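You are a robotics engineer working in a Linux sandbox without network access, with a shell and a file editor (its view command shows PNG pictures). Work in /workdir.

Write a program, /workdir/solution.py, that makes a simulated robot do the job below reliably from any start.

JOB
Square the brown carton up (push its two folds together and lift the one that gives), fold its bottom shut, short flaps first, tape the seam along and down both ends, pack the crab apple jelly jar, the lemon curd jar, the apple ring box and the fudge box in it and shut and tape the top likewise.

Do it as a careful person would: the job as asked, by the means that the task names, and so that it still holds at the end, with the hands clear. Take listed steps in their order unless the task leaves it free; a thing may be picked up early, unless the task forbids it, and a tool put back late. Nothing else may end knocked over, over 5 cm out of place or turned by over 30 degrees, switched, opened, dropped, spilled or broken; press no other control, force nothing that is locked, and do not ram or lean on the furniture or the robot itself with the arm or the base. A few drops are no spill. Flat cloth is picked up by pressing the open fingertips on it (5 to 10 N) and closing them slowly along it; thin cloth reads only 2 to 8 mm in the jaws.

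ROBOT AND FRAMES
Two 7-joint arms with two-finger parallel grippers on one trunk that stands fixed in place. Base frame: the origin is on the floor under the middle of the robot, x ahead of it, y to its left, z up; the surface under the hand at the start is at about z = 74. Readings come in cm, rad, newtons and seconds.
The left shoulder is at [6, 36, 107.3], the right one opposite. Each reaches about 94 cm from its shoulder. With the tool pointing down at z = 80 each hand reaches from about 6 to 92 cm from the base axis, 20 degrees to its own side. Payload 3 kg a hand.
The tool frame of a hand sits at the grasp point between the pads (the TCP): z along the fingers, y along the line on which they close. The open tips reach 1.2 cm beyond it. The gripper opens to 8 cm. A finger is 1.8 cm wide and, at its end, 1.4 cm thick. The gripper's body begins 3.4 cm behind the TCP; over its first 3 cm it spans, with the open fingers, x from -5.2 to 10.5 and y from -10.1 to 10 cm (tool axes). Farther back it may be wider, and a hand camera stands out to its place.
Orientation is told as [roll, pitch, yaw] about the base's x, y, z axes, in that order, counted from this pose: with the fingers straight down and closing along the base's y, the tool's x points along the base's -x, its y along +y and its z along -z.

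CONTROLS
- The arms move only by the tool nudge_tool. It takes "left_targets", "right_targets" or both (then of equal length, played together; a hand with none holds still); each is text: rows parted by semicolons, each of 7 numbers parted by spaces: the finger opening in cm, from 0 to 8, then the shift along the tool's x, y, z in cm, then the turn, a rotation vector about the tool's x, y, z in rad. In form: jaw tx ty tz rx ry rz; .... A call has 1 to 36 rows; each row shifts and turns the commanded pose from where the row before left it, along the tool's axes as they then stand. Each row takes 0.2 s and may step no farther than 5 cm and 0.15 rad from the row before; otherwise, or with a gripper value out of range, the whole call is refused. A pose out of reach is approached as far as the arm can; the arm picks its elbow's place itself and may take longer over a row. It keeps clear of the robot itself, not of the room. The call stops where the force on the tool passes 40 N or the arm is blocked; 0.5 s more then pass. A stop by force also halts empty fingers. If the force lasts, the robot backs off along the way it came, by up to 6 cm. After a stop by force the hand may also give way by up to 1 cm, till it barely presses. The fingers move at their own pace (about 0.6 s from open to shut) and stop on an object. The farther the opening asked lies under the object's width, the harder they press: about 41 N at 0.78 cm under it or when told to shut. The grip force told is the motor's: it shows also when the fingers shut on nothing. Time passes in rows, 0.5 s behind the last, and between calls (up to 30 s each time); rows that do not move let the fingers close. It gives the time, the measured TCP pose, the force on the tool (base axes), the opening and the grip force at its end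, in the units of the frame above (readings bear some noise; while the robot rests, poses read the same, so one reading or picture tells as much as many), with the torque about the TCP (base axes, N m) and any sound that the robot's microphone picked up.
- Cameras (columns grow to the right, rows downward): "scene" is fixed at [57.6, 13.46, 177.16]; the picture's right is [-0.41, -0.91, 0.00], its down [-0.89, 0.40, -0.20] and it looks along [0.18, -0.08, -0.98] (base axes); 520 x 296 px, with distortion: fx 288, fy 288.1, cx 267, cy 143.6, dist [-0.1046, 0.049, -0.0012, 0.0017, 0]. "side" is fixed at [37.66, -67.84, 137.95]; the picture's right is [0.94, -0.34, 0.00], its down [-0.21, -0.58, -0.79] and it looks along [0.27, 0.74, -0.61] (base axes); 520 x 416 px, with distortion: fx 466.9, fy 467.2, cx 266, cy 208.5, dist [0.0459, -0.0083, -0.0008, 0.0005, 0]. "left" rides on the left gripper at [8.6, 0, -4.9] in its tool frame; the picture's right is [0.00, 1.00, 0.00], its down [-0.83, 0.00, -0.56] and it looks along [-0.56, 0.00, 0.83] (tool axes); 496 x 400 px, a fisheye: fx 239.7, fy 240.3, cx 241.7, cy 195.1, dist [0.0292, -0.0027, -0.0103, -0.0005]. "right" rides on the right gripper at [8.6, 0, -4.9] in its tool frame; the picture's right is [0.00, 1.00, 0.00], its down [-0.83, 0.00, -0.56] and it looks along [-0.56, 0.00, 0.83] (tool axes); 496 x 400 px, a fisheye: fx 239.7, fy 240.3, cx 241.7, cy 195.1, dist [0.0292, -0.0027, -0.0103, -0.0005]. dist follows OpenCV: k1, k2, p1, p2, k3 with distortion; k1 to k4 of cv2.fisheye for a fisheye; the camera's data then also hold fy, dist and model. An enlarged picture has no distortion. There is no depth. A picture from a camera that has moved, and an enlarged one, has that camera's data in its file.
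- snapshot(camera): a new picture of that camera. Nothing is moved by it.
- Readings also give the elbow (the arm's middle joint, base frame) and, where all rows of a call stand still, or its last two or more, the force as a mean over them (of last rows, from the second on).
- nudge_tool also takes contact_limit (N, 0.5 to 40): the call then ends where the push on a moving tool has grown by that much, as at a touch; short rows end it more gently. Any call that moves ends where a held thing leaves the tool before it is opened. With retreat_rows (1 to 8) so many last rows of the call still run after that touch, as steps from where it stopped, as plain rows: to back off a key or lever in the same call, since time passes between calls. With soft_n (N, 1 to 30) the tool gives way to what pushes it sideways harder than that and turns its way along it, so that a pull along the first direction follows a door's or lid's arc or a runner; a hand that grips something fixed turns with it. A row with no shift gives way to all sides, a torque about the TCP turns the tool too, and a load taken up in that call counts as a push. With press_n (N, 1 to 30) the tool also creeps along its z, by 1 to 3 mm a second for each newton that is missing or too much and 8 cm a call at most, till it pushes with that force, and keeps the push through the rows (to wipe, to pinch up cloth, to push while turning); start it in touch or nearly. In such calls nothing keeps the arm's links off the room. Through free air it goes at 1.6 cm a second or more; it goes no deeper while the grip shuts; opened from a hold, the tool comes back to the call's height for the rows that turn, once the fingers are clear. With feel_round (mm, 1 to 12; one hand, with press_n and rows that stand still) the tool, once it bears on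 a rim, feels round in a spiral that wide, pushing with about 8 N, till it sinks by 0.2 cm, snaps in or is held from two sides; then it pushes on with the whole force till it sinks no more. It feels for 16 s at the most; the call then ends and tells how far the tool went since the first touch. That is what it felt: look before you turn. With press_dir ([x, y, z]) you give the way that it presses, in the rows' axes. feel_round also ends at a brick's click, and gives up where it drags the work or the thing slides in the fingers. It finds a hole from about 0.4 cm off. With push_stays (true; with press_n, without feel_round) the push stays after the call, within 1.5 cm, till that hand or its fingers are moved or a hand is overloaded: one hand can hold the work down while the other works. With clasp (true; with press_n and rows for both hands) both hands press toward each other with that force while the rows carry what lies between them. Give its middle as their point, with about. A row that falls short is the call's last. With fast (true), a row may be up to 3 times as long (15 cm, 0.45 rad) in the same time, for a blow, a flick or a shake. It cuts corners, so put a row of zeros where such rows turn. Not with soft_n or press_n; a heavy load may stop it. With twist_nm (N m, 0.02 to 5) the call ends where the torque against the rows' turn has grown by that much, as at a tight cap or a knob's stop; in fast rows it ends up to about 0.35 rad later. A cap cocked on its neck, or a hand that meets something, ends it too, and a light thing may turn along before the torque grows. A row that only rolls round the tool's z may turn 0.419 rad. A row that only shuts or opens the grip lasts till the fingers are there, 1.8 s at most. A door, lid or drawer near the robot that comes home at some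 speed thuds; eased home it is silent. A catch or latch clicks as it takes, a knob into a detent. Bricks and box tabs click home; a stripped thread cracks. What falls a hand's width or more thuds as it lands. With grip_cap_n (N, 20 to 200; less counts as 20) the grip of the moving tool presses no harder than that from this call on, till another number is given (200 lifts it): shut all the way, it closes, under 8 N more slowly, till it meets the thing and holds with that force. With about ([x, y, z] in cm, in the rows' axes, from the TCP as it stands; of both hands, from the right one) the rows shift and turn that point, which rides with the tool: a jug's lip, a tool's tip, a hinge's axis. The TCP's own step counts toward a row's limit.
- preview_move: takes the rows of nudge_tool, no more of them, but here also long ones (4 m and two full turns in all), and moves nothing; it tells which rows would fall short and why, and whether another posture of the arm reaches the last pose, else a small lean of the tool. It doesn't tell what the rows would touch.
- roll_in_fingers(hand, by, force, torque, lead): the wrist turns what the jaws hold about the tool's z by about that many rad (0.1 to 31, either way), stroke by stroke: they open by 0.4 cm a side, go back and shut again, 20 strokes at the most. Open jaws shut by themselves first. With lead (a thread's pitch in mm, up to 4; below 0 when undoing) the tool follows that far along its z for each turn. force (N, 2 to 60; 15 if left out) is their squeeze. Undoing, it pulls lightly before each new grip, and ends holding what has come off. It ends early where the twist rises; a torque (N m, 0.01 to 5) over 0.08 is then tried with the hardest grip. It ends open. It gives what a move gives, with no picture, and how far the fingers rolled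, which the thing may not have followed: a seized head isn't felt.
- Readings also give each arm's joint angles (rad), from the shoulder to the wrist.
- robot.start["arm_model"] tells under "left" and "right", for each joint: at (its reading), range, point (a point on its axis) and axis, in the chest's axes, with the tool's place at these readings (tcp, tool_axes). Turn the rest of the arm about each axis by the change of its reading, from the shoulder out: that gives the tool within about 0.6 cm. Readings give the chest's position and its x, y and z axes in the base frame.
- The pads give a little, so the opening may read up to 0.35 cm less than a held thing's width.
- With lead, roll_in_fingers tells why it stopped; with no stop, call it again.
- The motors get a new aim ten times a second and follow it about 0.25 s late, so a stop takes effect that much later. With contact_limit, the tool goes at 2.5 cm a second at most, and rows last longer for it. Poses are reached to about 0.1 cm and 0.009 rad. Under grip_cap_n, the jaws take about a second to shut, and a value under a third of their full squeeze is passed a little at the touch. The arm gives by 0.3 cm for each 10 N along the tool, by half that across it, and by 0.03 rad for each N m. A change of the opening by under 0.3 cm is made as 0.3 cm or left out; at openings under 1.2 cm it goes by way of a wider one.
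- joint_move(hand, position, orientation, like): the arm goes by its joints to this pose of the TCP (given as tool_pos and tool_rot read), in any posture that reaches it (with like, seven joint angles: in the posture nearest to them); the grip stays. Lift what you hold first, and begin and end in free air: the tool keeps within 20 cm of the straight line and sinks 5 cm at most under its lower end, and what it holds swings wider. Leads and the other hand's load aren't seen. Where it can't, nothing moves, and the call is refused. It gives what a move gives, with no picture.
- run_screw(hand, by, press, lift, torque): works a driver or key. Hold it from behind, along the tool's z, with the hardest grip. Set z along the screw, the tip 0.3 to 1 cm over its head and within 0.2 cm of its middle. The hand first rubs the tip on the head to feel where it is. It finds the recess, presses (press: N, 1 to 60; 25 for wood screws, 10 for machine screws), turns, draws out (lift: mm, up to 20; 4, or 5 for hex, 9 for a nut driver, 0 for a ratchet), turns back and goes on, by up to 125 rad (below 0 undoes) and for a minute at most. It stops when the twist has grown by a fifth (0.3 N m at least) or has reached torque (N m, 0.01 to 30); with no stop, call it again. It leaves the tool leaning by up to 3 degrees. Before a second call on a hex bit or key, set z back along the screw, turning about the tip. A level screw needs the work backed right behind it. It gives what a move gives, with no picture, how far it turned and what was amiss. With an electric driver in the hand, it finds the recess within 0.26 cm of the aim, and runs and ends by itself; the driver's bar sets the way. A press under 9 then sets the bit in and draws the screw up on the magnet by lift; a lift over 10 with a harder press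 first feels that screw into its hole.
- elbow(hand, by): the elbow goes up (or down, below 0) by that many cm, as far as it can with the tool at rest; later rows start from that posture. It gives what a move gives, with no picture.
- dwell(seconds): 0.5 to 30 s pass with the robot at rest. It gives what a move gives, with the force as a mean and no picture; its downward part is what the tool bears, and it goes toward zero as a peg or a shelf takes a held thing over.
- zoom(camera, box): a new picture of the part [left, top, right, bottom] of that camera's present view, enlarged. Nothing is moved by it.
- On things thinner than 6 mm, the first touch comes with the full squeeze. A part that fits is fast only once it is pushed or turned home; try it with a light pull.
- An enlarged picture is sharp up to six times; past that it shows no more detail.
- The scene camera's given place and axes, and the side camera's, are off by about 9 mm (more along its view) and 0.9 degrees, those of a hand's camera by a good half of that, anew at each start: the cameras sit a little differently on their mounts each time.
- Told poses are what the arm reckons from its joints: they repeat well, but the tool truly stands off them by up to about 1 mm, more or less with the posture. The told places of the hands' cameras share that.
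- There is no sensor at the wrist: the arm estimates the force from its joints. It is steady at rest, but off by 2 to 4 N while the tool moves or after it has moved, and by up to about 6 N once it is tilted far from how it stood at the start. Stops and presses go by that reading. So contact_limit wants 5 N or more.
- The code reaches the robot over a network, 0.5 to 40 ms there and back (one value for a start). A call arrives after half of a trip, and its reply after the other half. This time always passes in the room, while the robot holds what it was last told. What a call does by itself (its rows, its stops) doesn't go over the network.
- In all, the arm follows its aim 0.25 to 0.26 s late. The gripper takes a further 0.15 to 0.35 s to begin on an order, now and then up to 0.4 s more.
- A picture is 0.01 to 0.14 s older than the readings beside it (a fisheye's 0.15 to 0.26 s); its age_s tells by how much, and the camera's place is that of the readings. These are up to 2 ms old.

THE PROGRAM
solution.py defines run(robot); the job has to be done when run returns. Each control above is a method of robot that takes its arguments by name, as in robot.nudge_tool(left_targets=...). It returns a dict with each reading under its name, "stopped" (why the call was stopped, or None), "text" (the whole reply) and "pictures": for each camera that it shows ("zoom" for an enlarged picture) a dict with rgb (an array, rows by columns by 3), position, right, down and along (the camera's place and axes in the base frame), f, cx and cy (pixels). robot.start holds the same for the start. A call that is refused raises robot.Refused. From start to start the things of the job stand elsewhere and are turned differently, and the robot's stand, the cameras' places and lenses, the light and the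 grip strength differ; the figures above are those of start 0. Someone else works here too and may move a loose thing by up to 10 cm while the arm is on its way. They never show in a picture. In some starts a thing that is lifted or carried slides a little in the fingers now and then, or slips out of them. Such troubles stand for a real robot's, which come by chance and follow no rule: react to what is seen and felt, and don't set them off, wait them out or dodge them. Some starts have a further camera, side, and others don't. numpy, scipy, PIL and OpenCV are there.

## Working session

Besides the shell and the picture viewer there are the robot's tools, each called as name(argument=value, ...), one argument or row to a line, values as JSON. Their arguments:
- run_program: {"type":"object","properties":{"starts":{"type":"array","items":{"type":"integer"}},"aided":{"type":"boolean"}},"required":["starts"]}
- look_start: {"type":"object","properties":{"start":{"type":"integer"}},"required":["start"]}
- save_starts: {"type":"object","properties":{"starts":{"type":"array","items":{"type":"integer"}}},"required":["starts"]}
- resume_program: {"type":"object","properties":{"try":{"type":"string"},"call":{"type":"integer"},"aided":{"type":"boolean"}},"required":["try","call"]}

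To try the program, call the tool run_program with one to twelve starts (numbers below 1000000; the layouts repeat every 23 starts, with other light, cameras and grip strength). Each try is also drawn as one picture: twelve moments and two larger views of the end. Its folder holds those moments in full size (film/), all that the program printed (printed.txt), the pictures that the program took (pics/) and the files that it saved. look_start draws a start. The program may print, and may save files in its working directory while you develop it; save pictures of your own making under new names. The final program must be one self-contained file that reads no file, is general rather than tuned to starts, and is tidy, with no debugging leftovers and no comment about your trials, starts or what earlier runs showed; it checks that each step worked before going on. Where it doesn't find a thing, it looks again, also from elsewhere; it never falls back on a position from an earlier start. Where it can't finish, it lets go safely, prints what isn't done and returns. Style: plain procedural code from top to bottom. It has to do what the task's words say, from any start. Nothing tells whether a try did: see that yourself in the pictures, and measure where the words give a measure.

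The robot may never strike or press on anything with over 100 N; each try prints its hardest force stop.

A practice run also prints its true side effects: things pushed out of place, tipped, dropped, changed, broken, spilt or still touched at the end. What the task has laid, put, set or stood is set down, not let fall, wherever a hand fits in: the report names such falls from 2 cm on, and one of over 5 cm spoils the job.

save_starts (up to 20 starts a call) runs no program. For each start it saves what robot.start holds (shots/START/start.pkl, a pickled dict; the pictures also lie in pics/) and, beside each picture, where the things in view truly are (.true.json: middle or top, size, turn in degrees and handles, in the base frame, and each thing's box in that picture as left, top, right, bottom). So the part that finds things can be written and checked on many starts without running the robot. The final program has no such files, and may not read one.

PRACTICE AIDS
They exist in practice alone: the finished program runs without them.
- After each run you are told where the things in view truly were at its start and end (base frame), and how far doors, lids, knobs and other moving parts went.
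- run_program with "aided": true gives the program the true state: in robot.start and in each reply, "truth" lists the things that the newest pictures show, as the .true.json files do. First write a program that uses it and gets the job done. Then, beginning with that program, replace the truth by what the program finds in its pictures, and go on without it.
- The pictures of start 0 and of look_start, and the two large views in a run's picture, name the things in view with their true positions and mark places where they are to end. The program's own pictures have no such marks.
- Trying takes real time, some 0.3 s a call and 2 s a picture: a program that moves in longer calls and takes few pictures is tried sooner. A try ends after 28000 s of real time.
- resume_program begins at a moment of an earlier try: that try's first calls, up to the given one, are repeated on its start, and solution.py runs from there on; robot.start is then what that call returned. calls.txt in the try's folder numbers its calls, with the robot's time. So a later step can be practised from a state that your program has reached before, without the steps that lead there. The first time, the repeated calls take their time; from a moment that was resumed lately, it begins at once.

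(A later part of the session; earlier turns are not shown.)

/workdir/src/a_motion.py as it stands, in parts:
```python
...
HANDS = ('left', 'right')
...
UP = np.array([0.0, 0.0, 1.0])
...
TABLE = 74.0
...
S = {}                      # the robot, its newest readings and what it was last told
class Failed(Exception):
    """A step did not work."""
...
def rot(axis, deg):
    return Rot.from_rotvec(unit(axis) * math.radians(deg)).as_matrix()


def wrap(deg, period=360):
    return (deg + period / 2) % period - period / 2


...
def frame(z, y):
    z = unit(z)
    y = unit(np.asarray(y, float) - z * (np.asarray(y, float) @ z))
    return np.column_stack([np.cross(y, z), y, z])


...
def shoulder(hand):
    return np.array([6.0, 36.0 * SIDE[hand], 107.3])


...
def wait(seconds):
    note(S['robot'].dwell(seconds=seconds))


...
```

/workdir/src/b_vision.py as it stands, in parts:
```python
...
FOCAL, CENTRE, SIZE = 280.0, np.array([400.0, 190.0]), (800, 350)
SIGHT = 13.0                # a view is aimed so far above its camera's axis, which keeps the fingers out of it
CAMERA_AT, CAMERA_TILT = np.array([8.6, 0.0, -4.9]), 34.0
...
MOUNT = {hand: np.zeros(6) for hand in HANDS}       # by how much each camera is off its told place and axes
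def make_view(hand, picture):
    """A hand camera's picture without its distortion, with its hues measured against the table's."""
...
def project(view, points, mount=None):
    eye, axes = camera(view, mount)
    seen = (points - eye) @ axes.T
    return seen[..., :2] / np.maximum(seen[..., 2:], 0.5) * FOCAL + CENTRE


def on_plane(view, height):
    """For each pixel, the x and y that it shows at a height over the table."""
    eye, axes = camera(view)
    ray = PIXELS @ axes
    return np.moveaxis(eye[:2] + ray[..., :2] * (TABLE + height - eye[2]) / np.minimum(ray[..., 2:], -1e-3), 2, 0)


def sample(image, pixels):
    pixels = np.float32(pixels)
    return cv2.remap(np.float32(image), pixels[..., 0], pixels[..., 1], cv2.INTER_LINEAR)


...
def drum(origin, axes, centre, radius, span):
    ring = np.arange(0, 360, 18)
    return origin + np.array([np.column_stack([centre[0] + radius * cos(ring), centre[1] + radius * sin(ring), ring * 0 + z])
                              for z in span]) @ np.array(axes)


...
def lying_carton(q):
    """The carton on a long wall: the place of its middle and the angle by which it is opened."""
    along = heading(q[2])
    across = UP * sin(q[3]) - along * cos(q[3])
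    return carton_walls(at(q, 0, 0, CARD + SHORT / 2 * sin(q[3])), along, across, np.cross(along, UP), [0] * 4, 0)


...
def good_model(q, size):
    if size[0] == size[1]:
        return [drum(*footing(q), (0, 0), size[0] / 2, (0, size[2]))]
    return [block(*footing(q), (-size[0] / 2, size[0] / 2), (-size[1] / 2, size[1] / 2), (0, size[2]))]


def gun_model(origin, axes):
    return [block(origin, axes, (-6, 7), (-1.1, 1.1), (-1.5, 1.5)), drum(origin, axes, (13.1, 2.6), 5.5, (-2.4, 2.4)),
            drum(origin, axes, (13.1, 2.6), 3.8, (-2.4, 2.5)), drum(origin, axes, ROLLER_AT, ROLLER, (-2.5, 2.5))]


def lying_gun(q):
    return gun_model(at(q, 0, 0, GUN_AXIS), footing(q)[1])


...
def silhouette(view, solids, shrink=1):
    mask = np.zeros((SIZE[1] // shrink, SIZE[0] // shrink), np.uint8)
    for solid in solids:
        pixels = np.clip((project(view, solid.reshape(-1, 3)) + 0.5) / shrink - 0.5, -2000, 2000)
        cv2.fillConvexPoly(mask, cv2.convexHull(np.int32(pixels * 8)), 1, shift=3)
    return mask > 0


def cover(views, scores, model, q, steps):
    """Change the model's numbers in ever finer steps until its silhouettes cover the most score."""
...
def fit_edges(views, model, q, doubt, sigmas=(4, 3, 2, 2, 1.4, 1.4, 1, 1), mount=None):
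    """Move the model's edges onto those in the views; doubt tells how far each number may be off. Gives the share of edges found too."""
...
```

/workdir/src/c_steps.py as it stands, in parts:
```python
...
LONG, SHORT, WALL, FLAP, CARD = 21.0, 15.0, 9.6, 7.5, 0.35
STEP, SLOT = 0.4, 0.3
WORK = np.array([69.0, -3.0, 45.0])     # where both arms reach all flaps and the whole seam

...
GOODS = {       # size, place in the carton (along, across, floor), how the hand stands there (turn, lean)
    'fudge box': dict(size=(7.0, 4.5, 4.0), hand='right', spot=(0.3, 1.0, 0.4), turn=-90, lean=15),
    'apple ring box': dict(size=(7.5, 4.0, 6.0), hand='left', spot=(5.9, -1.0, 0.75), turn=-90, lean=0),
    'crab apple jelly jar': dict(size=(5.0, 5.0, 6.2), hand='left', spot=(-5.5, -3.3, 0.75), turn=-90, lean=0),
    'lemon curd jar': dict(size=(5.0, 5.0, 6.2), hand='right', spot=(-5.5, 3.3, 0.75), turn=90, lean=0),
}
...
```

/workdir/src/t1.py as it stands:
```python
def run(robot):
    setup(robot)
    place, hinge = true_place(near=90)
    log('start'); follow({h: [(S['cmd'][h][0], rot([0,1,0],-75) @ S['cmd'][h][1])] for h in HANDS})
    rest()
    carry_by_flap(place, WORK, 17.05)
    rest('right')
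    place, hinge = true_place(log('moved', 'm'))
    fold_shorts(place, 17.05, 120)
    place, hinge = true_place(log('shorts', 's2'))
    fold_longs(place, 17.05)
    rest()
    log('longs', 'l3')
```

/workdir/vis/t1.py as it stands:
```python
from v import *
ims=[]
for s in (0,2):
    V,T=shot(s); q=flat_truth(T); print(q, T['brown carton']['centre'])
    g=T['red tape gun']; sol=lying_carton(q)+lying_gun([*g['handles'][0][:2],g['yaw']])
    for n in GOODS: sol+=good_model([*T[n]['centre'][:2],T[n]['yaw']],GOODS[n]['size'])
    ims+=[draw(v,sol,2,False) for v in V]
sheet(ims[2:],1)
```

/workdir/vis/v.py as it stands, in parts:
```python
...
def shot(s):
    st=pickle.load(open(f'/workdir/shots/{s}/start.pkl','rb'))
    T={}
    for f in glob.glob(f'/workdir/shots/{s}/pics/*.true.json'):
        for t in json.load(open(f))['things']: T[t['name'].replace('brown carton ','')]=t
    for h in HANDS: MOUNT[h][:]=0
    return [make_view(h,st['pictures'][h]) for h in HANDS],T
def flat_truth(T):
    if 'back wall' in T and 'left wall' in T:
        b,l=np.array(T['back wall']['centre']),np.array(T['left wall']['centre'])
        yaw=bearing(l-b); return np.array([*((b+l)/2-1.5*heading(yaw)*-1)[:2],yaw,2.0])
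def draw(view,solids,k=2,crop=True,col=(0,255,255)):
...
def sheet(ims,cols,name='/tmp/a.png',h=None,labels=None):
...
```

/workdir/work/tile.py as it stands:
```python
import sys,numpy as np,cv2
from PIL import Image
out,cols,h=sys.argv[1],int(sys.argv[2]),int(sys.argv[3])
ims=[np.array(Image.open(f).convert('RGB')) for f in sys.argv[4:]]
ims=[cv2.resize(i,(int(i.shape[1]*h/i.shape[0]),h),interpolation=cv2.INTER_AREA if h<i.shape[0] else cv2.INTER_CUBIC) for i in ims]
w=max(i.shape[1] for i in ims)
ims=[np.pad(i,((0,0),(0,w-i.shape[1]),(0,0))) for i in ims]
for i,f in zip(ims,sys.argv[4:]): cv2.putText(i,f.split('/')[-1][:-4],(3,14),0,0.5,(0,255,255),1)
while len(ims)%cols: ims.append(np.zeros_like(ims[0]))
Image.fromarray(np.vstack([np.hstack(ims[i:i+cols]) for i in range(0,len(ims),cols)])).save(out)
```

View /tmp/a.png

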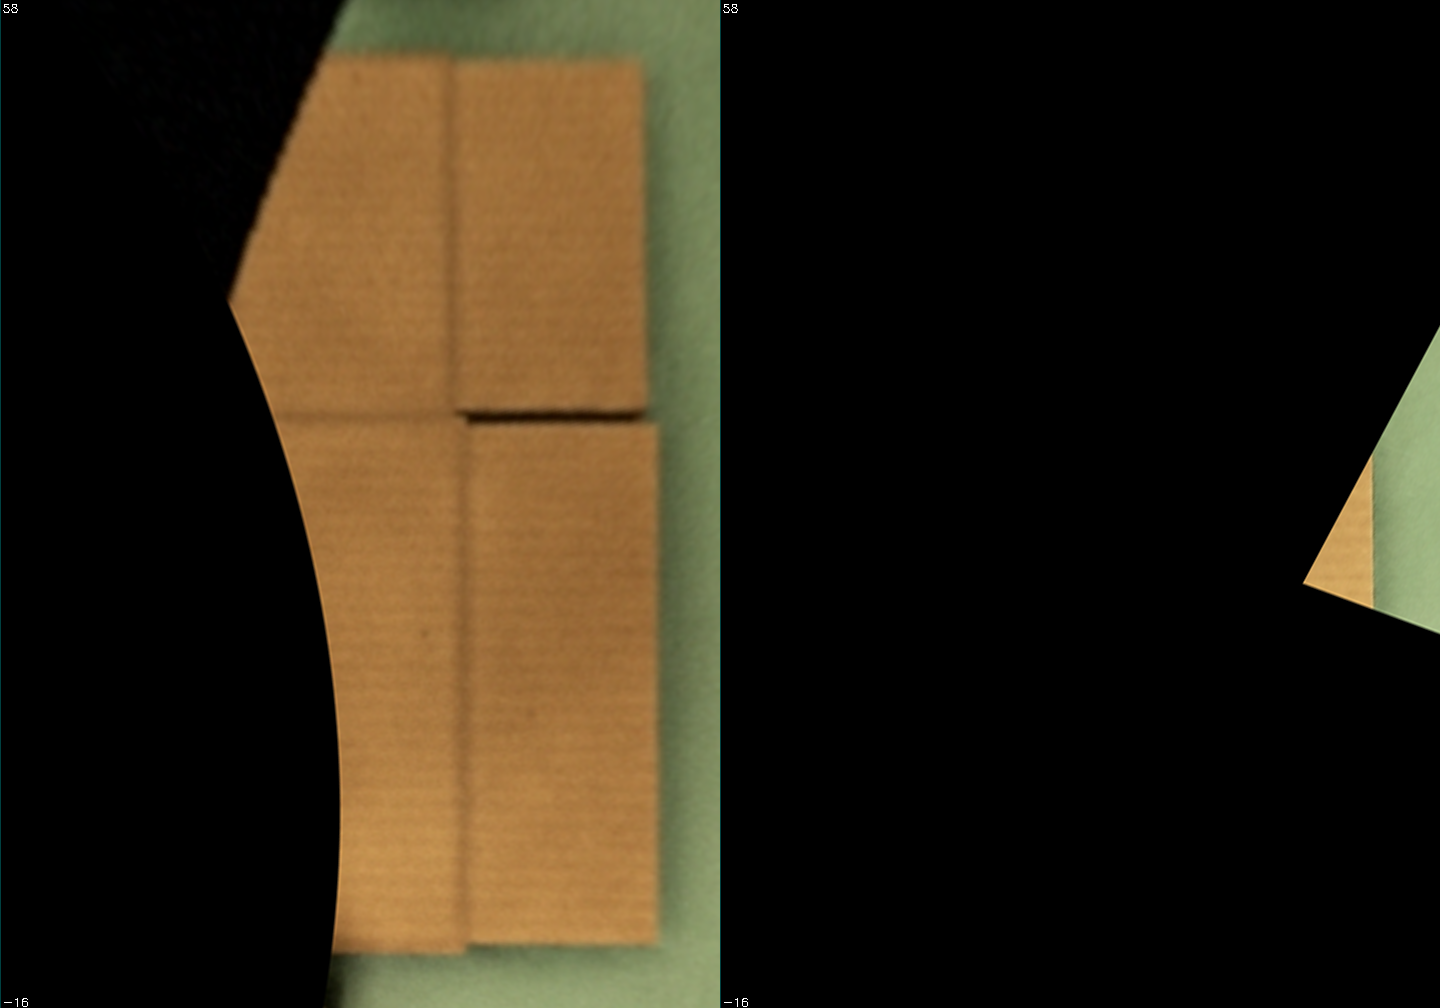

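```bash
cd /workdir/vis; sed -i 's/1.5\*heading(yaw)\*-1/1.5*heading(yaw)/' v.py; sed -i "s/; print(q, T\['brown carton'\]\['centre'\])/; print(q)/" t1.py; python3 t1.py
```

```text
[73.  5. 90.  2.]
[68.27 -6.2  90.95  2.  ]
```

View /tmp/a.png

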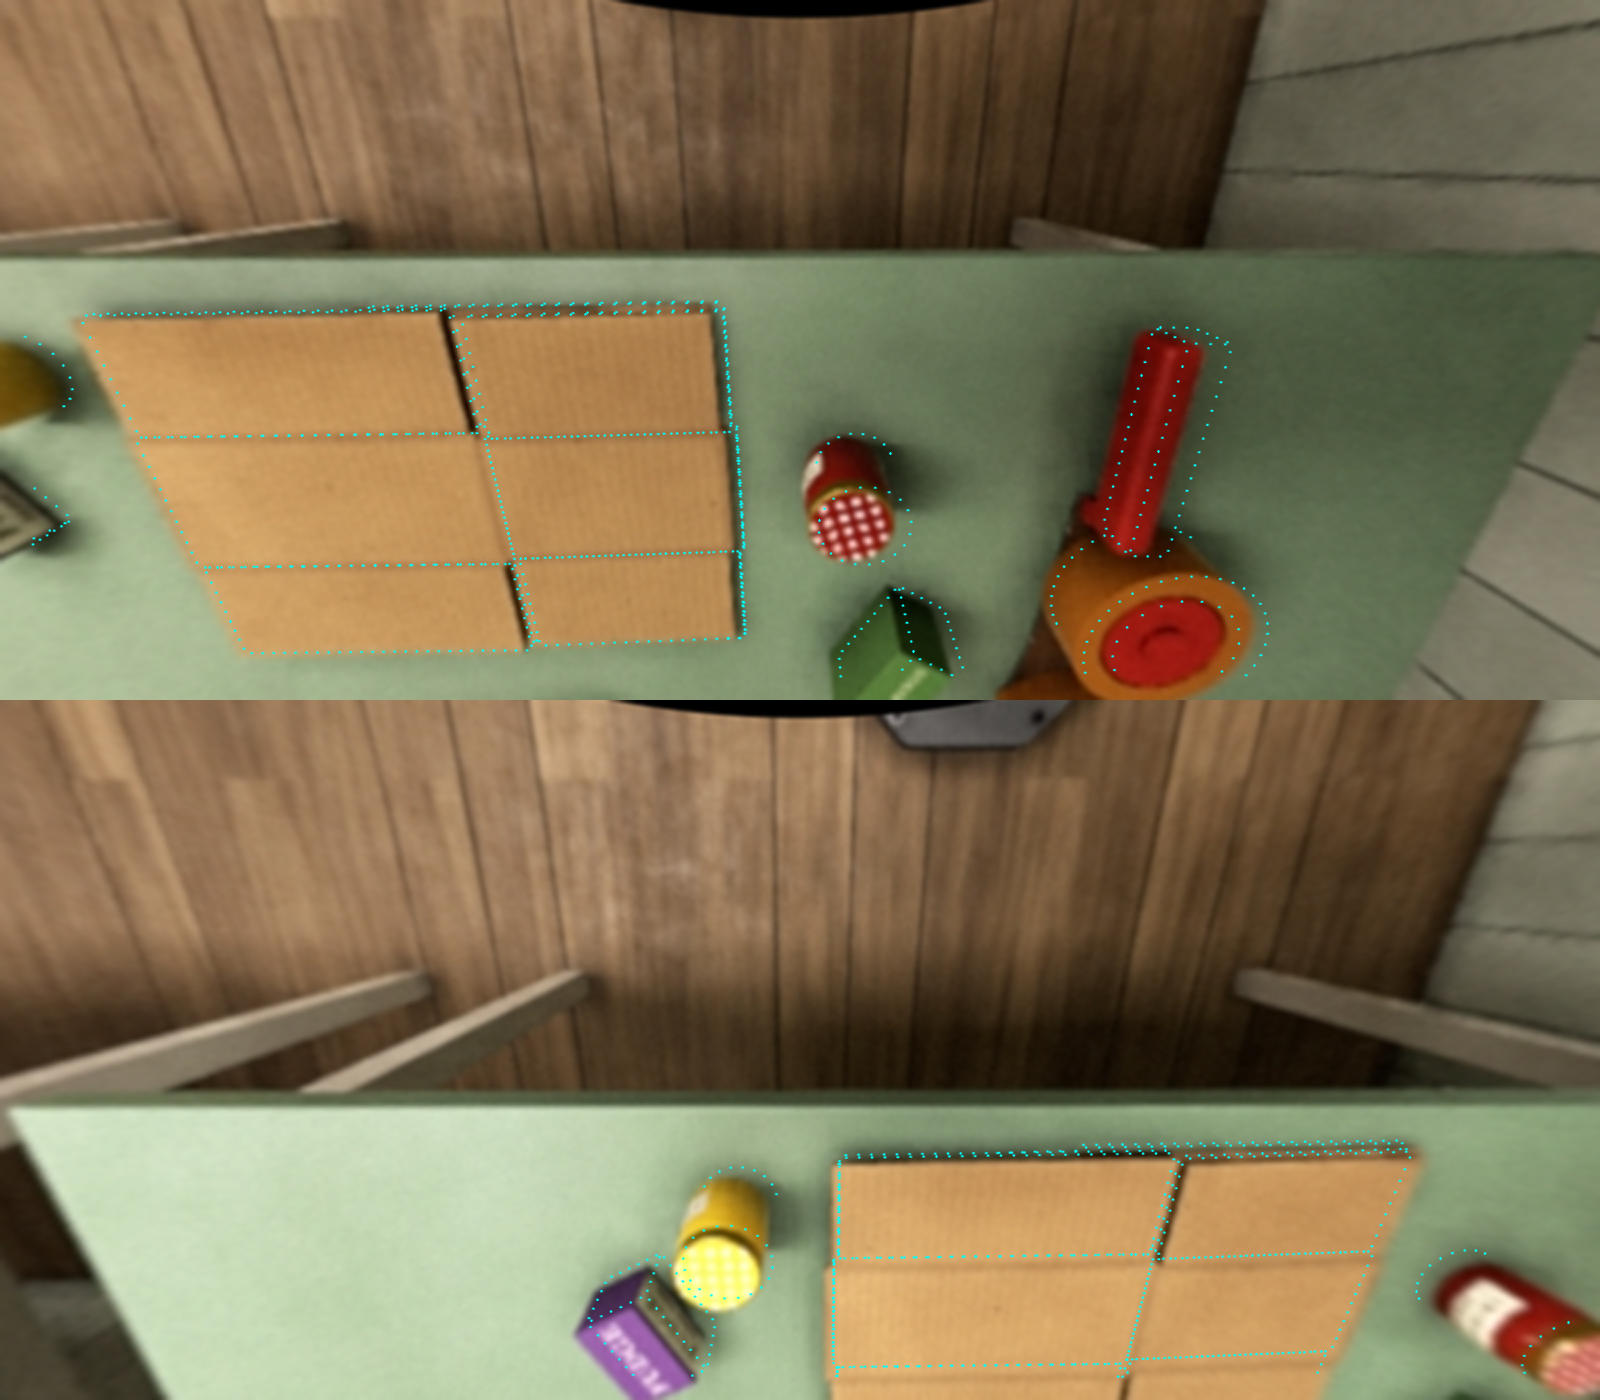

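```bash
cd /workdir/vis; cat > t2.py <<'E'
from v import *
def table(V):
    out=[]
    for v in V:
        x,y=on_plane(v,0); g=(abs(v['red'])<0.13)&(abs(v['blue'])<0.22)&(v['light']>25)
        g=cv2.morphologyEx(g.astype(np.uint8),cv2.MORPH_OPEN,np.ones((5,5)))>0
        m=g&(abs(y)<45)&(abs(y)>20); m2=g&(x>62)&(x<80)
        out.append((np.percentile(x[m],0.5),np.percentile(y[m2],0.1),np.percentile(y[m2],99.9)))
    return min(out[0][0],out[1][0]),out[1][1],out[0][2]
L={}
for s in range(23):
    V,T=shot(s); q=flat_truth(T); g=T.get('red tape gun'); t=table(V)
    L[s]=dict(flat=q,table=t,gun=g and [*g['handles'][0][:2],g['yaw']],goods={n:[*T[n]['centre'][:2],T[n]['yaw']] for n in GOODS if n in T})
    f=lambda n,h:'%3.0f,%3.0f,%4.0f r%2.0f'%(*T[n]['centre'][:2],wrap(T[n]['yaw'],180),np.linalg.norm((T[n]['centre']-shoulder(h))[:2])) if n in T else '?'
    print('%2d tab %2.0f %3.0f %3.0f| flat %2.0f,%3.0f,%3.0f |crab'%(s,*t,*q[:3]),f('crab apple jelly jar','left')[:7],f('crab apple jelly jar','left')[-3:],'|apple',f('apple ring box','left'),'|lemon',f('lemon curd jar','right')[:7],f('lemon curd jar','right')[-3:],'|fudge',f('fudge box','right'),'|gun %2.0f,%2.0f,%3.0f'%tuple(L[s]['gun']) if g else '')
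pickle.dump(L,open('layouts.pkl','wb'))
E
python3 t2.py
```

```text
 0 tab 52 -66  84| flat 73,  5, 90 |crab  56, 22 r52 |apple  77, 29,   0 r72 |lemon  70,-17 r67 |fudge  68,-27, -27 r62 |gun 64,42,  0
 1 tab 58 -68  68| flat 72, -4,103 |crab  73, 24 r68 |apple  91, 14, -57 r88 |lemon  84,-23 r79 |fudge  76,-30,  86 r70 |gun 75,38,  5
 2 tab 52 -76  62| flat 68, -6, 91 |crab  66, 19 r63 |apple  80, 22, -32 r75 |lemon  60,-30 r54 |fudge  68,-36,  29 r63 |gun 63,36, -1
 3 tab 45 -77  71| flat 71, -7, 99 |crab  64, 21 r60 |apple  91,  8,  40 r89 |lemon  57,-19 r54 |fudge  77,-34,  75 r71 |gun 67,35, -2
 4 tab 45 -76  89| flat 73,  0, 90 |crab  62, 26 r57 |apple  74, 25,  61 r69 |lemon  78,-31 r72 |fudge  72,-23, -30 r68 |gun 64,37,  0
 5 tab 32 -97  77| flat 71,-12, 78 |crab  57,  5 r60 |apple  70, 15, -57 r67 |lemon  59,-34 r53 |fudge  68,-45,  44 r62 |gun 71,27, 15
 6 tab 36 -77  87| flat 74,  9, 97 |crab  53, 23 r49 |apple  65, 38,  84 r59 |lemon  62,-13 r60 |fudge  73,-15, -88 r70 
 7 tab 43 -81  63| flat 72, -6,100 |crab  59, 19 r56 |apple  70, 18,  44 r66 |lemon  84,-28 r78 |fudge  72,-42, -60 r66 |gun 68,37,-22
 8 tab 57 -68  71| flat 73, -1, 91 |crab  65, 28 r60 |apple  90, 26,   1 r85 |lemon  73,-29 r67 |fudge  90,-23,  60 r85 |gun 66,40, -2
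 9 tab 46 -72  75| flat 69, -1, 93 |crab  73, 26 r67 |apple  59, 24, -86 r54 |lemon  62,-22 r57 |fudge  74,-23,   1 r69 |gun 67,40,  8
10 tab 56 -68  91| flat 69, -6,103 |crab  64, 32 r58 |apple  92, 23, -86 r87 |lemon  60,-32 r55 |fudge  79,-32, -68 r73 
11 tab 56 -100  60| flat 73,-16, 92 |crab  61,  6 r62 |apple  86, 15,  17 r83 |lemon  64,-41 r58 |fudge  83,-40,  80 r78 |gun 68,27,  0
12 tab 44 -70  72| flat 68, -4, 97 |crab  76, 24 r71 |apple  87, 23,  13 r82 |lemon  66,-27 r60 |fudge  75,-30,  62 r69 |gun 73,38, -4
13 tab 53 -59  80| flat 73, 10, 90 |crab  83, 37 r77 |apple  66, 36, -43 r60 |lemon  65,-25 r60 |fudge  80,-19,  10 r75 |gun 64,47,  0
14 tab 45 -74  74| flat 68,  2, 88 |crab  62, 26 r57 |apple  75, 28,  25 r69 |lemon  62,-27 r57 |fudge  73,-30,  82 r68 
15 tab 52 -67  85| flat 68, -2, 91 |crab  67, 24 r62 |apple  81, 26,   2 r76 |lemon  65,-23 r61 |fudge  68,-36,  71 r62 |gun 62,41, -9
16 tab 52 -58  79| flat 70, 10, 71 |crab  58, 35 r52 |apple  81, 40,   0 r75 |lemon  62,-27 r57 |fudge  65,-13,  13 r63 Traceback (most recent call last):
  File "/workdir/vis/t2.py", line 15, in <module>
    print('%2d tab %2.0f %3.0f %3.0f| flat %2.0f,%3.0f,%3.0f |crab'%(s,*t,*q[:3]),f('crab apple jelly jar','left')[:7],f('crab apple jelly jar','left')[-3:],'|apple',f('apple ring box','left'),'|lemon',f('lemon curd jar','right')[:7],f('lemon curd jar','right')[-3:],'|fudge',f('fudge box','right'),'|gun %2.0f,%2.0f,%3.0f'%tuple(L[s]['gun']) if g else '')
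                                                                           ~^^^^
TypeError: 'NoneType' object is not subscriptable
```

```bash
cd /workdir/vis; python3 -c "
from v import *
for s in (6,10,14,16,17):
    V,T=shot(s); print(s,[n for n in T if 'flap' not in n])
"; python3 ../work/tile.py /tmp/a.png 4 330 ../shots/6/pics/000_left.png ../shots/10/pics/000_left.png ../shots/14/pics/000_left.png ../shots/16/pics/000_left.png  ../shots/17/pics/000_left.png ../shots/11/pics/000_left.png ../shots/8/pics/000_right.png ../shots/13/pics/000_left.png
```

```text
6 ['crab apple jelly jar', 'inside', 'lemon curd jar', 'apple ring box', 'fudge box', 'right wall', 'left wall', 'back wall']
10 ['brown carton', 'crab apple jelly jar', 'inside', 'lemon curd jar', 'apple ring box', 'fudge box', 'left wall', 'back wall', 'right wall']
14 ['brown carton', 'crab apple jelly jar', 'inside', 'lemon curd jar', 'apple ring box', 'fudge box', 'left wall', 'right wall', 'back wall']
16 ['crab apple jelly jar', 'inside', 'lemon curd jar', 'apple ring box', 'fudge box', 'right wall', 'back wall', 'left wall']
17 ['brown carton', 'crab apple jelly jar', 'inside', 'lemon curd jar', 'apple ring box', 'fudge box', 'red tape gun', 'left wall']
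```

View /tmp/a.png

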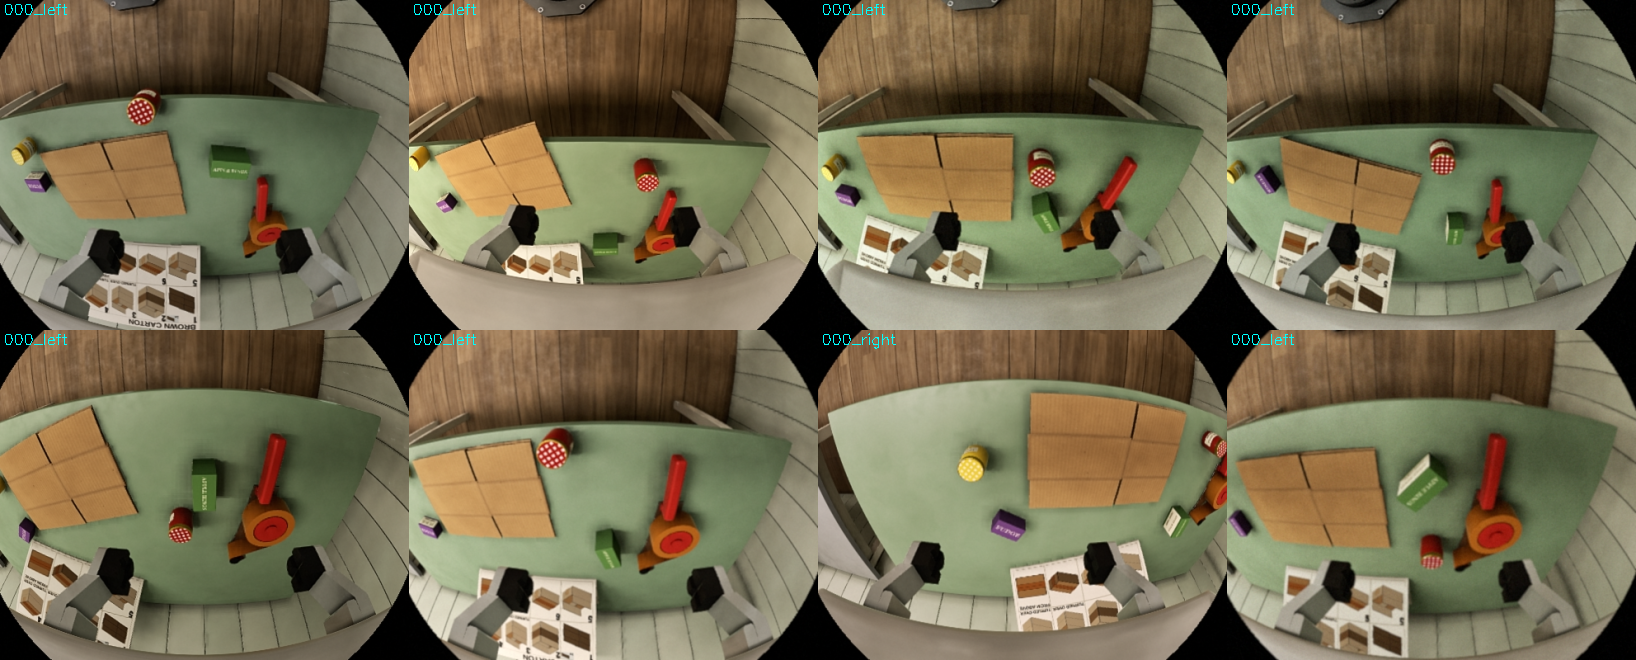

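```bash
cd /workdir/vis; cat > t3.py <<'E'
from v import *
D={}
for s in range(23):
    V,T=shot(s); q=flat_truth(T); g=T.get('red tape gun')
    M={n:good_model([*T[n]['centre'][:2],T[n]['yaw']],GOODS[n]['size']) for n in GOODS if n in T}
    if q is not None: M['carton']=lying_carton(q)
    if g:
        G=lying_gun([*g['handles'][0][:2],g['yaw']]); M['handle']=G[:1]; M['roll']=G[1:2]
    for v in V:
        allm=np.zeros(SIZE[::-1],bool)
        for n,m in M.items():
            k=silhouette(v,m); allm|=k
            k=cv2.erode(k.astype(np.uint8),np.ones((11,11)))>0
            D.setdefault(n,[]).append(np.column_stack([v['red'][k],v['blue'][k]])[::1 if n!='carton' else 10])
        x,y=on_plane(v,0); k=(x>62)&(x<88)&(abs(y)<55)&~(cv2.dilate(allm.astype(np.uint8),np.ones((15,15)))>0)
        if q is not None and g: D.setdefault('table',[]).append(np.column_stack([v['red'][k],v['blue'][k]])[::5])
        k=(x<45)&(abs(y)<35)&(v['light']>10); D.setdefault('floor',[]).append(np.column_stack([v['red'][k],v['blue'][k]])[::20])
    print(s,S['green','left'],S['green','right'],end=' ')
ims=[]
for n,d in D.items():
    d=np.vstack(d); H=np.histogram2d(d[:,1],d[:,0],bins=[175,175],range=[[-2,1.5],[-1,2.5]])[0][::-1]
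    im=cv2.applyColorMap((np.log1p(H)/np.log1p(H.max())*255).astype(np.uint8),cv2.COLORMAP_INFERNO)[...,::-1]
    im=cv2.resize(im,None,fx=2,fy=2,interpolation=cv2.INTER_NEAREST).copy()
    for k in range(0,350,50):
        cv2.line(im,(k,0),(k,350),(0,160,0) if k==100 else (60,60,60),1); cv2.line(im,(0,k),(350,k),(0,160,0) if k==150 else (60,60,60),1)
    ims.append(im)
sheet(ims,5,labels=list(D))
E
python3 t3.py | cut -c1-900
```

```text
0 [-0.09 -0.38] [-0.08 -0.32] 1 [-0.09 -0.4 ] [-0.1  -0.32] 2 [-0.12 -0.29] [-0.11 -0.21] 3 [-0.16 -0.27] [-0.13 -0.19] 4 [-0.1 -0.4] [-0.1  -0.34] 5 [-0.17 -0.27] [-0.1  -0.28] 6 [-0.12 -0.25] [-0.15 -0.19] 7 [-0.1  -0.33] [-0.09 -0.22] 8 [-0.17 -0.29] [-0.08 -0.29] 9 [-0.08 -0.4 ] [-0.09 -0.27] 10 [-0.07 -0.35] [-0.06 -0.33] 11 [-0.11 -0.29] [-0.11 -0.23] 12 [-0.08 -0.38] [-0.07 -0.34] 13 [-0.1  -0.31] [-0.07 -0.32] 14 [-0.14 -0.36] [-0.09 -0.33] 15 [-0.09 -0.36] [-0.06 -0.37] 16 [-0.16 -0.3 ] [-0.14 -0.24] 17 [-0.11 -0.33] [-0.12 -0.27] 18 [-0.13 -0.38] [-0.07 -0.38] 19 [-0.12 -0.38] [-0.09 -0.3 ] 20 [-0.07 -0.4 ] [-0.06 -0.4 ] 21 [-0.08 -0.34] [-0.08 -0.33] 22 [-0.12 -0.31] [-0.11 -0.26] 
```

View /tmp/a.png

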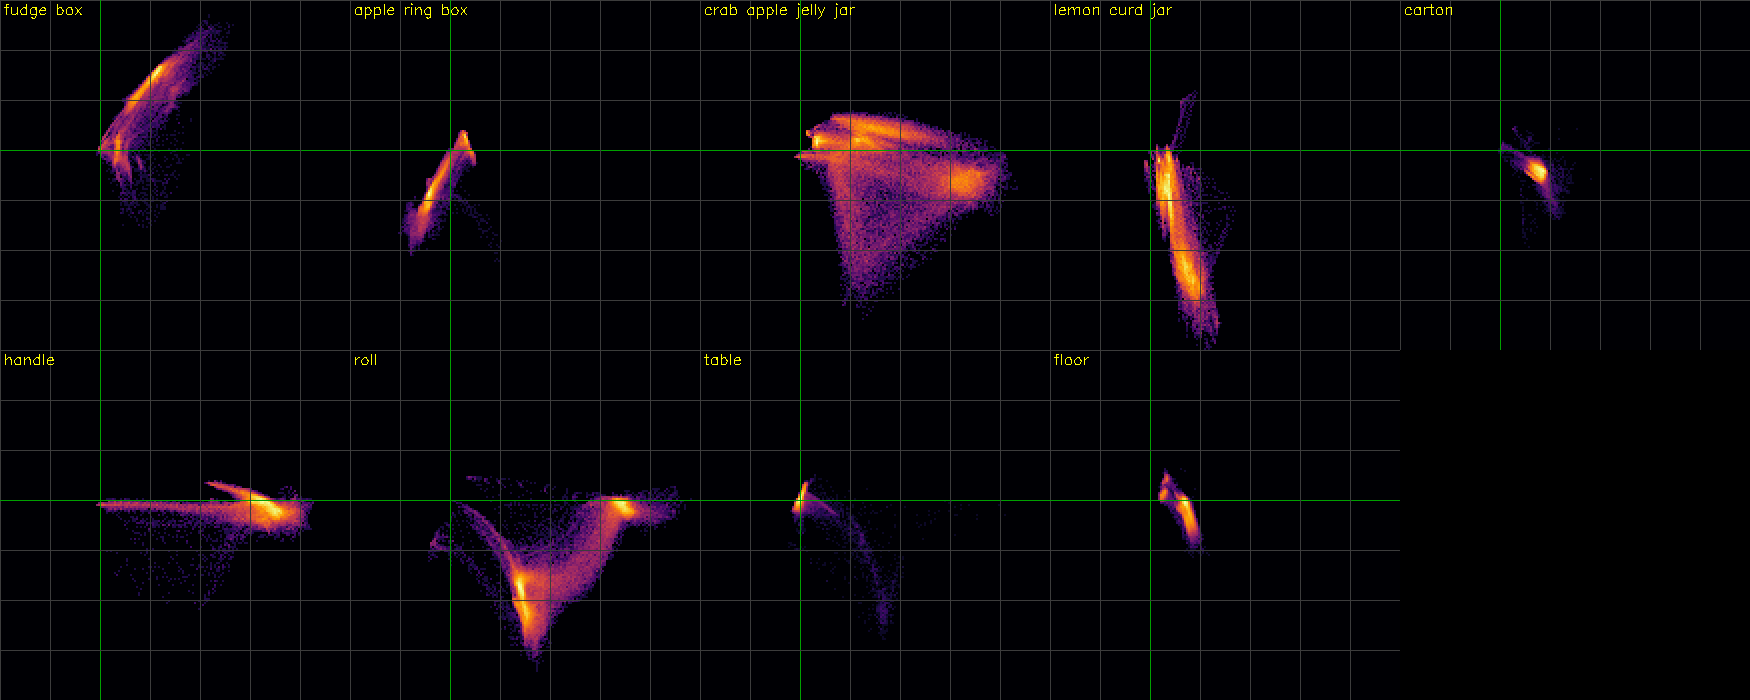

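```bash
cd /workdir; cp src/c_steps.py work/c_steps_old.py
cat > src/b2_find.py <<'E'
# ---------------------------------------------------------------- finding things

GRID = np.dstack([*np.mgrid[40:101, -80:81], np.full((61, 161), TABLE)])      # the table's plane, cm by cm


def view_pose(eye, target):
    sight = np.asarray(target, float) - eye
    r = frame(sight, np.cross(UP, sight)) @ rot([0, 1, 0], CAMERA_TILT - SIGHT)
    return eye - r @ CAMERA_AT, r


def look(*hands):
    wait(0.5)
    return [make_view(h, S['robot'].snapshot(camera=h)['pictures'][h]) for h in hands or HANDS]


def coloured(view, colour):
    red, blue = view['red'], view['blue']
    return (view['light'] > 14) & {
        'table': lambda: (red > -0.12) & (red < 0.07 + 0.3 * blue) & (abs(blue) < 0.24),
        'brown': lambda: (red > 0.2) & (red < 0.7) & (blue < -0.02) & (red > 0.15 - 0.3 * blue),
        'orange': lambda: (red > 0.55) & (red < 1.05) & (blue < -0.6) & (red > 0.3 - 0.25 * blue),
        'red': lambda: (red > 0.6) & (blue > 0.6 - 0.75 * red) & (blue > -0.6) & (blue < 0.35),
        'yellow': lambda: (red > 0.05) & (red < 0.2 - 0.25 * blue) & (blue < -0.5),
        'green': lambda: (red < -0.1) & (blue < -0.28),
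        'purple': lambda: (red > 0.2) & (blue > 0.38) & (blue > 0.6 * red),
    }[colour]()


def over_table(view, height=0):
    x, y = on_plane(view, height)
    near, right, left = S['table']
    return (x > near) & (x < near + 42) & (y > right) & (y < left)


def on_grid(views, masks, height):
    """For each point of the grid, the share of the views seeing it in which it lies in the mask."""
    hits, seen = 0, 0
    for view, mask in zip(views, masks):
        pixels = project(view, GRID + height * UP)
        hits = hits + sample(cv2.blur(np.float32(mask), (3, 3)), pixels)
        seen = seen + sample(view['light'] > 3, pixels)
    return hits / np.maximum(seen, 1)


def densest(views, masks, height, radius):
    density = cv2.GaussianBlur(on_grid(views, masks, height), (0, 0), radius / 2)
    return GRID[np.unravel_index(density.argmax(), density.shape)][:2]


def find_table(views):
    """The table's near edge and its ends, and how far each point of the grid is from anything but bare table."""
    bare = np.uint8(on_grid(views, [coloured(v, 'table') for v in views], 0) > 0.45)
    _, labels, stats, _ = cv2.connectedComponentsWithStats(cv2.morphologyEx(bare, cv2.MORPH_OPEN, np.ones((3, 3))))
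    top = np.isin(labels, [k for k, area in enumerate(stats[:, 4]) if k and area > 400])
    if not top.any():
        raise Failed('the table is not to be seen')
    x, y = np.where(top, GRID[..., 0], 999), np.where(top, GRID[..., 1], np.nan)[22:45]
    S['table'] = np.percentile(x.min(axis=0)[top.any(axis=0)], 35), np.median(np.nanmin(y, axis=1)), np.median(np.nanmax(y, axis=1))
    S['room'] = cv2.distanceTransform(np.pad(np.uint8(top), 1), cv2.DIST_L2, 5)[1:-1, 1:-1]


def best_cover(views, scores, model, starts, steps):
    return max((cover(views, scores, model, q, steps) for q in starts), key=lambda result: result[1])[0]


def share_of(views, masks, solids):
    inside = [silhouette(view, solids) for view in views]
    return sum((mask & area).sum() for mask, area in zip(masks, inside)) / max(sum(area.sum() for area in inside), 400)


def find_gun(views):
    orange = [coloured(v, 'orange') & over_table(v, 5) for v in views]
    own = [coloured(v, 'red') | mask for v, mask in zip(views, orange)]
    scores = [np.where(mask, 1.0, -1.0) for mask in own]
    roll = densest(views, orange, 5, 8)
    starts = [[*(roll - (rot(UP, yaw) @ ROLL_AT)[:2]), yaw] for yaw in range(-60, 61, 20)]
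    place = best_cover(views, scores, lambda q: lying_gun([*(q[:2] - (rot(UP, q[2]) @ ROLL_AT)[:2]), q[2]]),
                       [[*roll, yaw] for yaw in range(-60, 61, 20)], [1, 1, 5])
    place[:2] -= (rot(UP, place[2]) @ ROLL_AT)[:2]
    place, _ = fit_edges(views, lying_gun, place, [0.5, 0.5, 2])
    return place if share_of(views, own, lying_gun(place)[:1]) > 0.7 and share_of(views, own, lying_gun(place)[1:2]) > 0.7 else None


def find_good(name, views):
    size, colour = GOODS[name]['size'], GOODS[name]['colour']
    own = [coloured(v, colour) & over_table(v, 3) for v in views]
    if colour == 'red':
        own = [mask & ~(cv2.dilate(np.uint8(silhouette(v, lying_gun(S['gun']))), np.ones((13, 13))) > 0) for v, mask in zip(views, own)]
    scores = [np.where(mask, 1.0, np.where(coloured(v, 'table') | coloured(v, 'brown'), -1.0, 0.2)) for v, mask in zip(views, own)]
    middle = densest(views, own, size[2] * 0.6, 4)
    turn = 0 if size[0] == size[1] else 12

    def model(q):
        return good_model(q, size)

    place = best_cover(views, scores, model, [[*middle, yaw] for yaw in range(0, 180, 45 if turn else 180)], [1, 1, turn])
    place, _ = fit_edges(views, model, place, [0.3, 0.3, 4], sigmas=(3, 2, 2, 1.4))
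    bare = share_of(views, [coloured(v, 'table') for v in views], model(place))
    return place if share_of(views, own, model(place)) > 0.25 and bare < 0.15 else None


def carton_scores(views):
    scores = []
    for view in views:
        card = coloured(view, 'brown') | coloured(view, 'orange')
        scores.append(np.where(card, over_table(view), np.where(coloured(view, 'table'), -1.0, -0.3)))
    return scores


def calibrate(views):
    """Find the flat carton and, from how it looks from all sides, how each camera sits on its hand."""
    def model(q):
        return lying_carton([*q[:3], FLAT])

    def mount(view, q):
        return q[3:9] if view['hand'] == 'left' else q[9:]

    middle = densest(views, [coloured(v, 'brown') & over_table(v) for v in views], 1, 16)
    place = best_cover(views, carton_scores(views), model, [[*middle, yaw] for yaw in (60, 90, 120)], [2, 2, 6])
    q, found = fit_edges(views, model, [*place, *np.zeros(12)], [1, 1, 2] + [0.4] * 12, (7, 6, 5, 4, 3, 3, 2, 2, 1.4, 1.4, 1, 1), mount)
    MOUNT.update(left=q[3:9], right=q[9:])
    return np.array([*q[:3], FLAT]), found


def find_carton(views, model, guess, steps, doubt):
    q, _ = cover(views, carton_scores(views), model, guess, steps)
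    return fit_edges(views, model, q, doubt)


E
sed -i '/^    starts = \[\[\*(roll - /d' src/b2_find.py
python3 - <<'E'
p='/workdir/src/b_vision.py'; s=open(p).read()
s=s.replace("drum(origin, axes, (13.1, 2.6), 5.5","drum(origin, axes, ROLL_AT, 5.5").replace("drum(origin, axes, (13.1, 2.6), 3.8","drum(origin, axes, ROLL_AT, 3.8")
open(p,'w').write(s)
p='/workdir/src/c_steps.py'; s=open(p).read()
s=s.replace("STEP, SLOT = 0.4, 0.3\n","STEP, SLOT, FLAT = 0.4, 0.3, 2.0\nROLL_AT = np.array([13.1, 2.6, 0.0])\n")
for n,c in (('fudge box','purple'),('apple ring box','green'),('crab apple jelly jar','red'),('lemon curd jar','yellow')):
    s=s.replace("'%s': dict("%n,"'%s': dict(colour='%s', "%(n,c))
open(p,'w').write(s)
E
cd vis; cat > t4.py <<'E'
from v import *
for s in range(23):
    V,T=shot(s); q=flat_truth(T); g=T.get('red tape gun'); t0=time.time()
    find_table(V); t1=time.time()
    S['gun']=G=find_gun(V); t2=time.time()
    o='%2d tab %s gun %s'%(s,np.array(S['table']), G if G is None or not g else G-[*g['handles'][0][:2],g['yaw']])
    if G is None: S['gun']=[0,0,0]
    for n in GOODS:
        p=find_good(n,V)
        o+=' %s %s'%(n[:2],None if p is None else '%4.1f %4.1f %3.0f'%(*(p[:2]-T[n]['centre'][:2]),wrap(p[2]-T[n]['yaw'],180)*('box' in n)))
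    print(o,T['left wall']['now'] if 'left wall' in T else '')
print(t1-t0,t2-t1,time.time()-t2)
E
python3 t4.py
```

```text
 0 tab [ 53. -66.  72.] gun [ 0.68 -0.81  1.37] fu  0.1 -0.9  -1 ap  0.3  1.4  13 cr -1.1  0.1  -0 le  0.2 -0.5   0 2.0
 1 tab [ 59. -67.  67.] gun [ 1.31 -0.24 -5.98] fu  0.1 -0.8 -22 ap None cr None le  0.2 -0.3   0 2.0
 2 tab [ 53. -75.  61.] gun [-0.1  -1.19  1.47] fu  0.9 -0.9  -0 ap  0.1 -0.7   3 cr  0.2 -0.2  -0 le  0.6 -0.7  -0 2.0
 3 tab [ 53. -72.  63.] gun [ 0.85 -0.48 -0.09] fu None ap None cr None le -0.3 -0.2  -0 2.0
 4 tab [ 53. -69.  67.] gun [-0.7  -0.44  0.9 ] fu -0.1 -0.4  -2 ap None cr -0.3 -0.4  -0 le None 2.0
 5 tab [ 53. -78.  57.] gun [1.04 0.39 0.36] fu  0.6  0.5  -0 ap None cr -0.4  0.5  -0 le None 2.0
 6 tab [ 52. -59.  78.] gun [77.19 47.46  8.64] fu  0.1 -0.6  -0 ap None cr -0.7  0.4   0 le -0.5 -0.4  -0 2.0
 7 tab [ 53. -75.  62.] gun [-0.18 -0.25  1.74] fu  0.6 -1.3   2 ap None cr None le -0.2  0.2  -0 2.0
 8 tab [ 58. -67.  66.] gun None fu -1.0 -0.3   3 ap -0.9 -1.0   6 cr  3.7 10.9   0 le -0.6 -0.2   0 2.0
 9 tab [ 53. -69.  67.] gun [ 0.16 -0.28  0.74] fu -0.1 -0.3   2 ap None cr  0.1  0.1  -0 le -0.3 -0.5  -0 2.0
10 tab [ 57. -67.  66.] gun None fu -0.2  0.5  25 ap None cr 12.8  8.4   0 le -1.1  0.8  -0 2.0
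11 tab [ 57. -79.  58.] gun [0.75 0.41 0.66] fu  1.6 -3.0   7 ap  1.2  0.1  -0 cr  0.3 -0.1   0 le -0.1 -0.8  -0 2.0
12 tab [ 58. -69.  69.] gun [0.21 0.93 1.05] fu  0.6 -0.9   1 ap None cr  1.3  0.4  -0 le  0.7 -0.6  -0 2.0
13 tab [ 53. -58.  78.] gun [0.77 0.14 0.73] fu None ap None cr -0.1  0.7  -0 le -0.2 -0.4  -0 2.0
14 tab [ 53. -66.  66.] gun None fu -0.4  0.8   8 ap -0.3  0.1  -3 cr 10.5 16.8  -0 le -0.0  0.6   0 2.0
15 tab [ 53. -67.  67.] gun [ 0.33 -0.38  1.11] fu -0.6  0.2  -1 ap  0.1 -0.1  -1 cr  0.2 -0.5   0 le -0.4 -0.2  -0 2.0
16 tab [ 53. -57.  78.] gun None fu  0.8  0.1  -0 ap  1.5  0.5  -4 cr None le  0.7  0.1   0 2.0
17 tab [ 57. -73.  63.] gun [-0.83  0.55  0.72] fu -0.6 -0.6   1 ap -0.6  0.3  -2 cr -0.6  0.2  -0 le -0.1 -0.4   0 2.0
18 tab [ 53. -74.  61.] gun [ 0.12 -1.15  1.2 ] fu  0.1 -0.4   0 ap None cr -0.2 -0.2   0 le  0.0 -0.5  -0 2.0
19 tab [ 54. -67.  68.] gun [0.76 0.05 0.6 ] fu  0.0  0.0   1 ap  0.4 -0.3  -4 cr  0.2 -0.2  -0 le  0.1 -0.1   0 2.0
20 tab [ 53. -69.  67.] gun [ 0.08 -0.56  0.24] fu  0.6 -0.4  -1 ap None cr -0.5  0.2  -0 le  0.2 -0.2   0 2.0
21 tab [ 53. -67.  67.] gun [62.21 41.57 -2.51] fu None ap -0.1  0.2  -1 cr  0.2 -0.1   0 le  0.4 -0.0   0 2.0
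22 tab [ 53. -55.  80.] gun None fu  0.0  0.7   1 ap -0.1  0.8  -2 cr None le -0.1  1.0   0 2.0
0.005669593811035156 0.5315260887145996 0.2593986988067627
```

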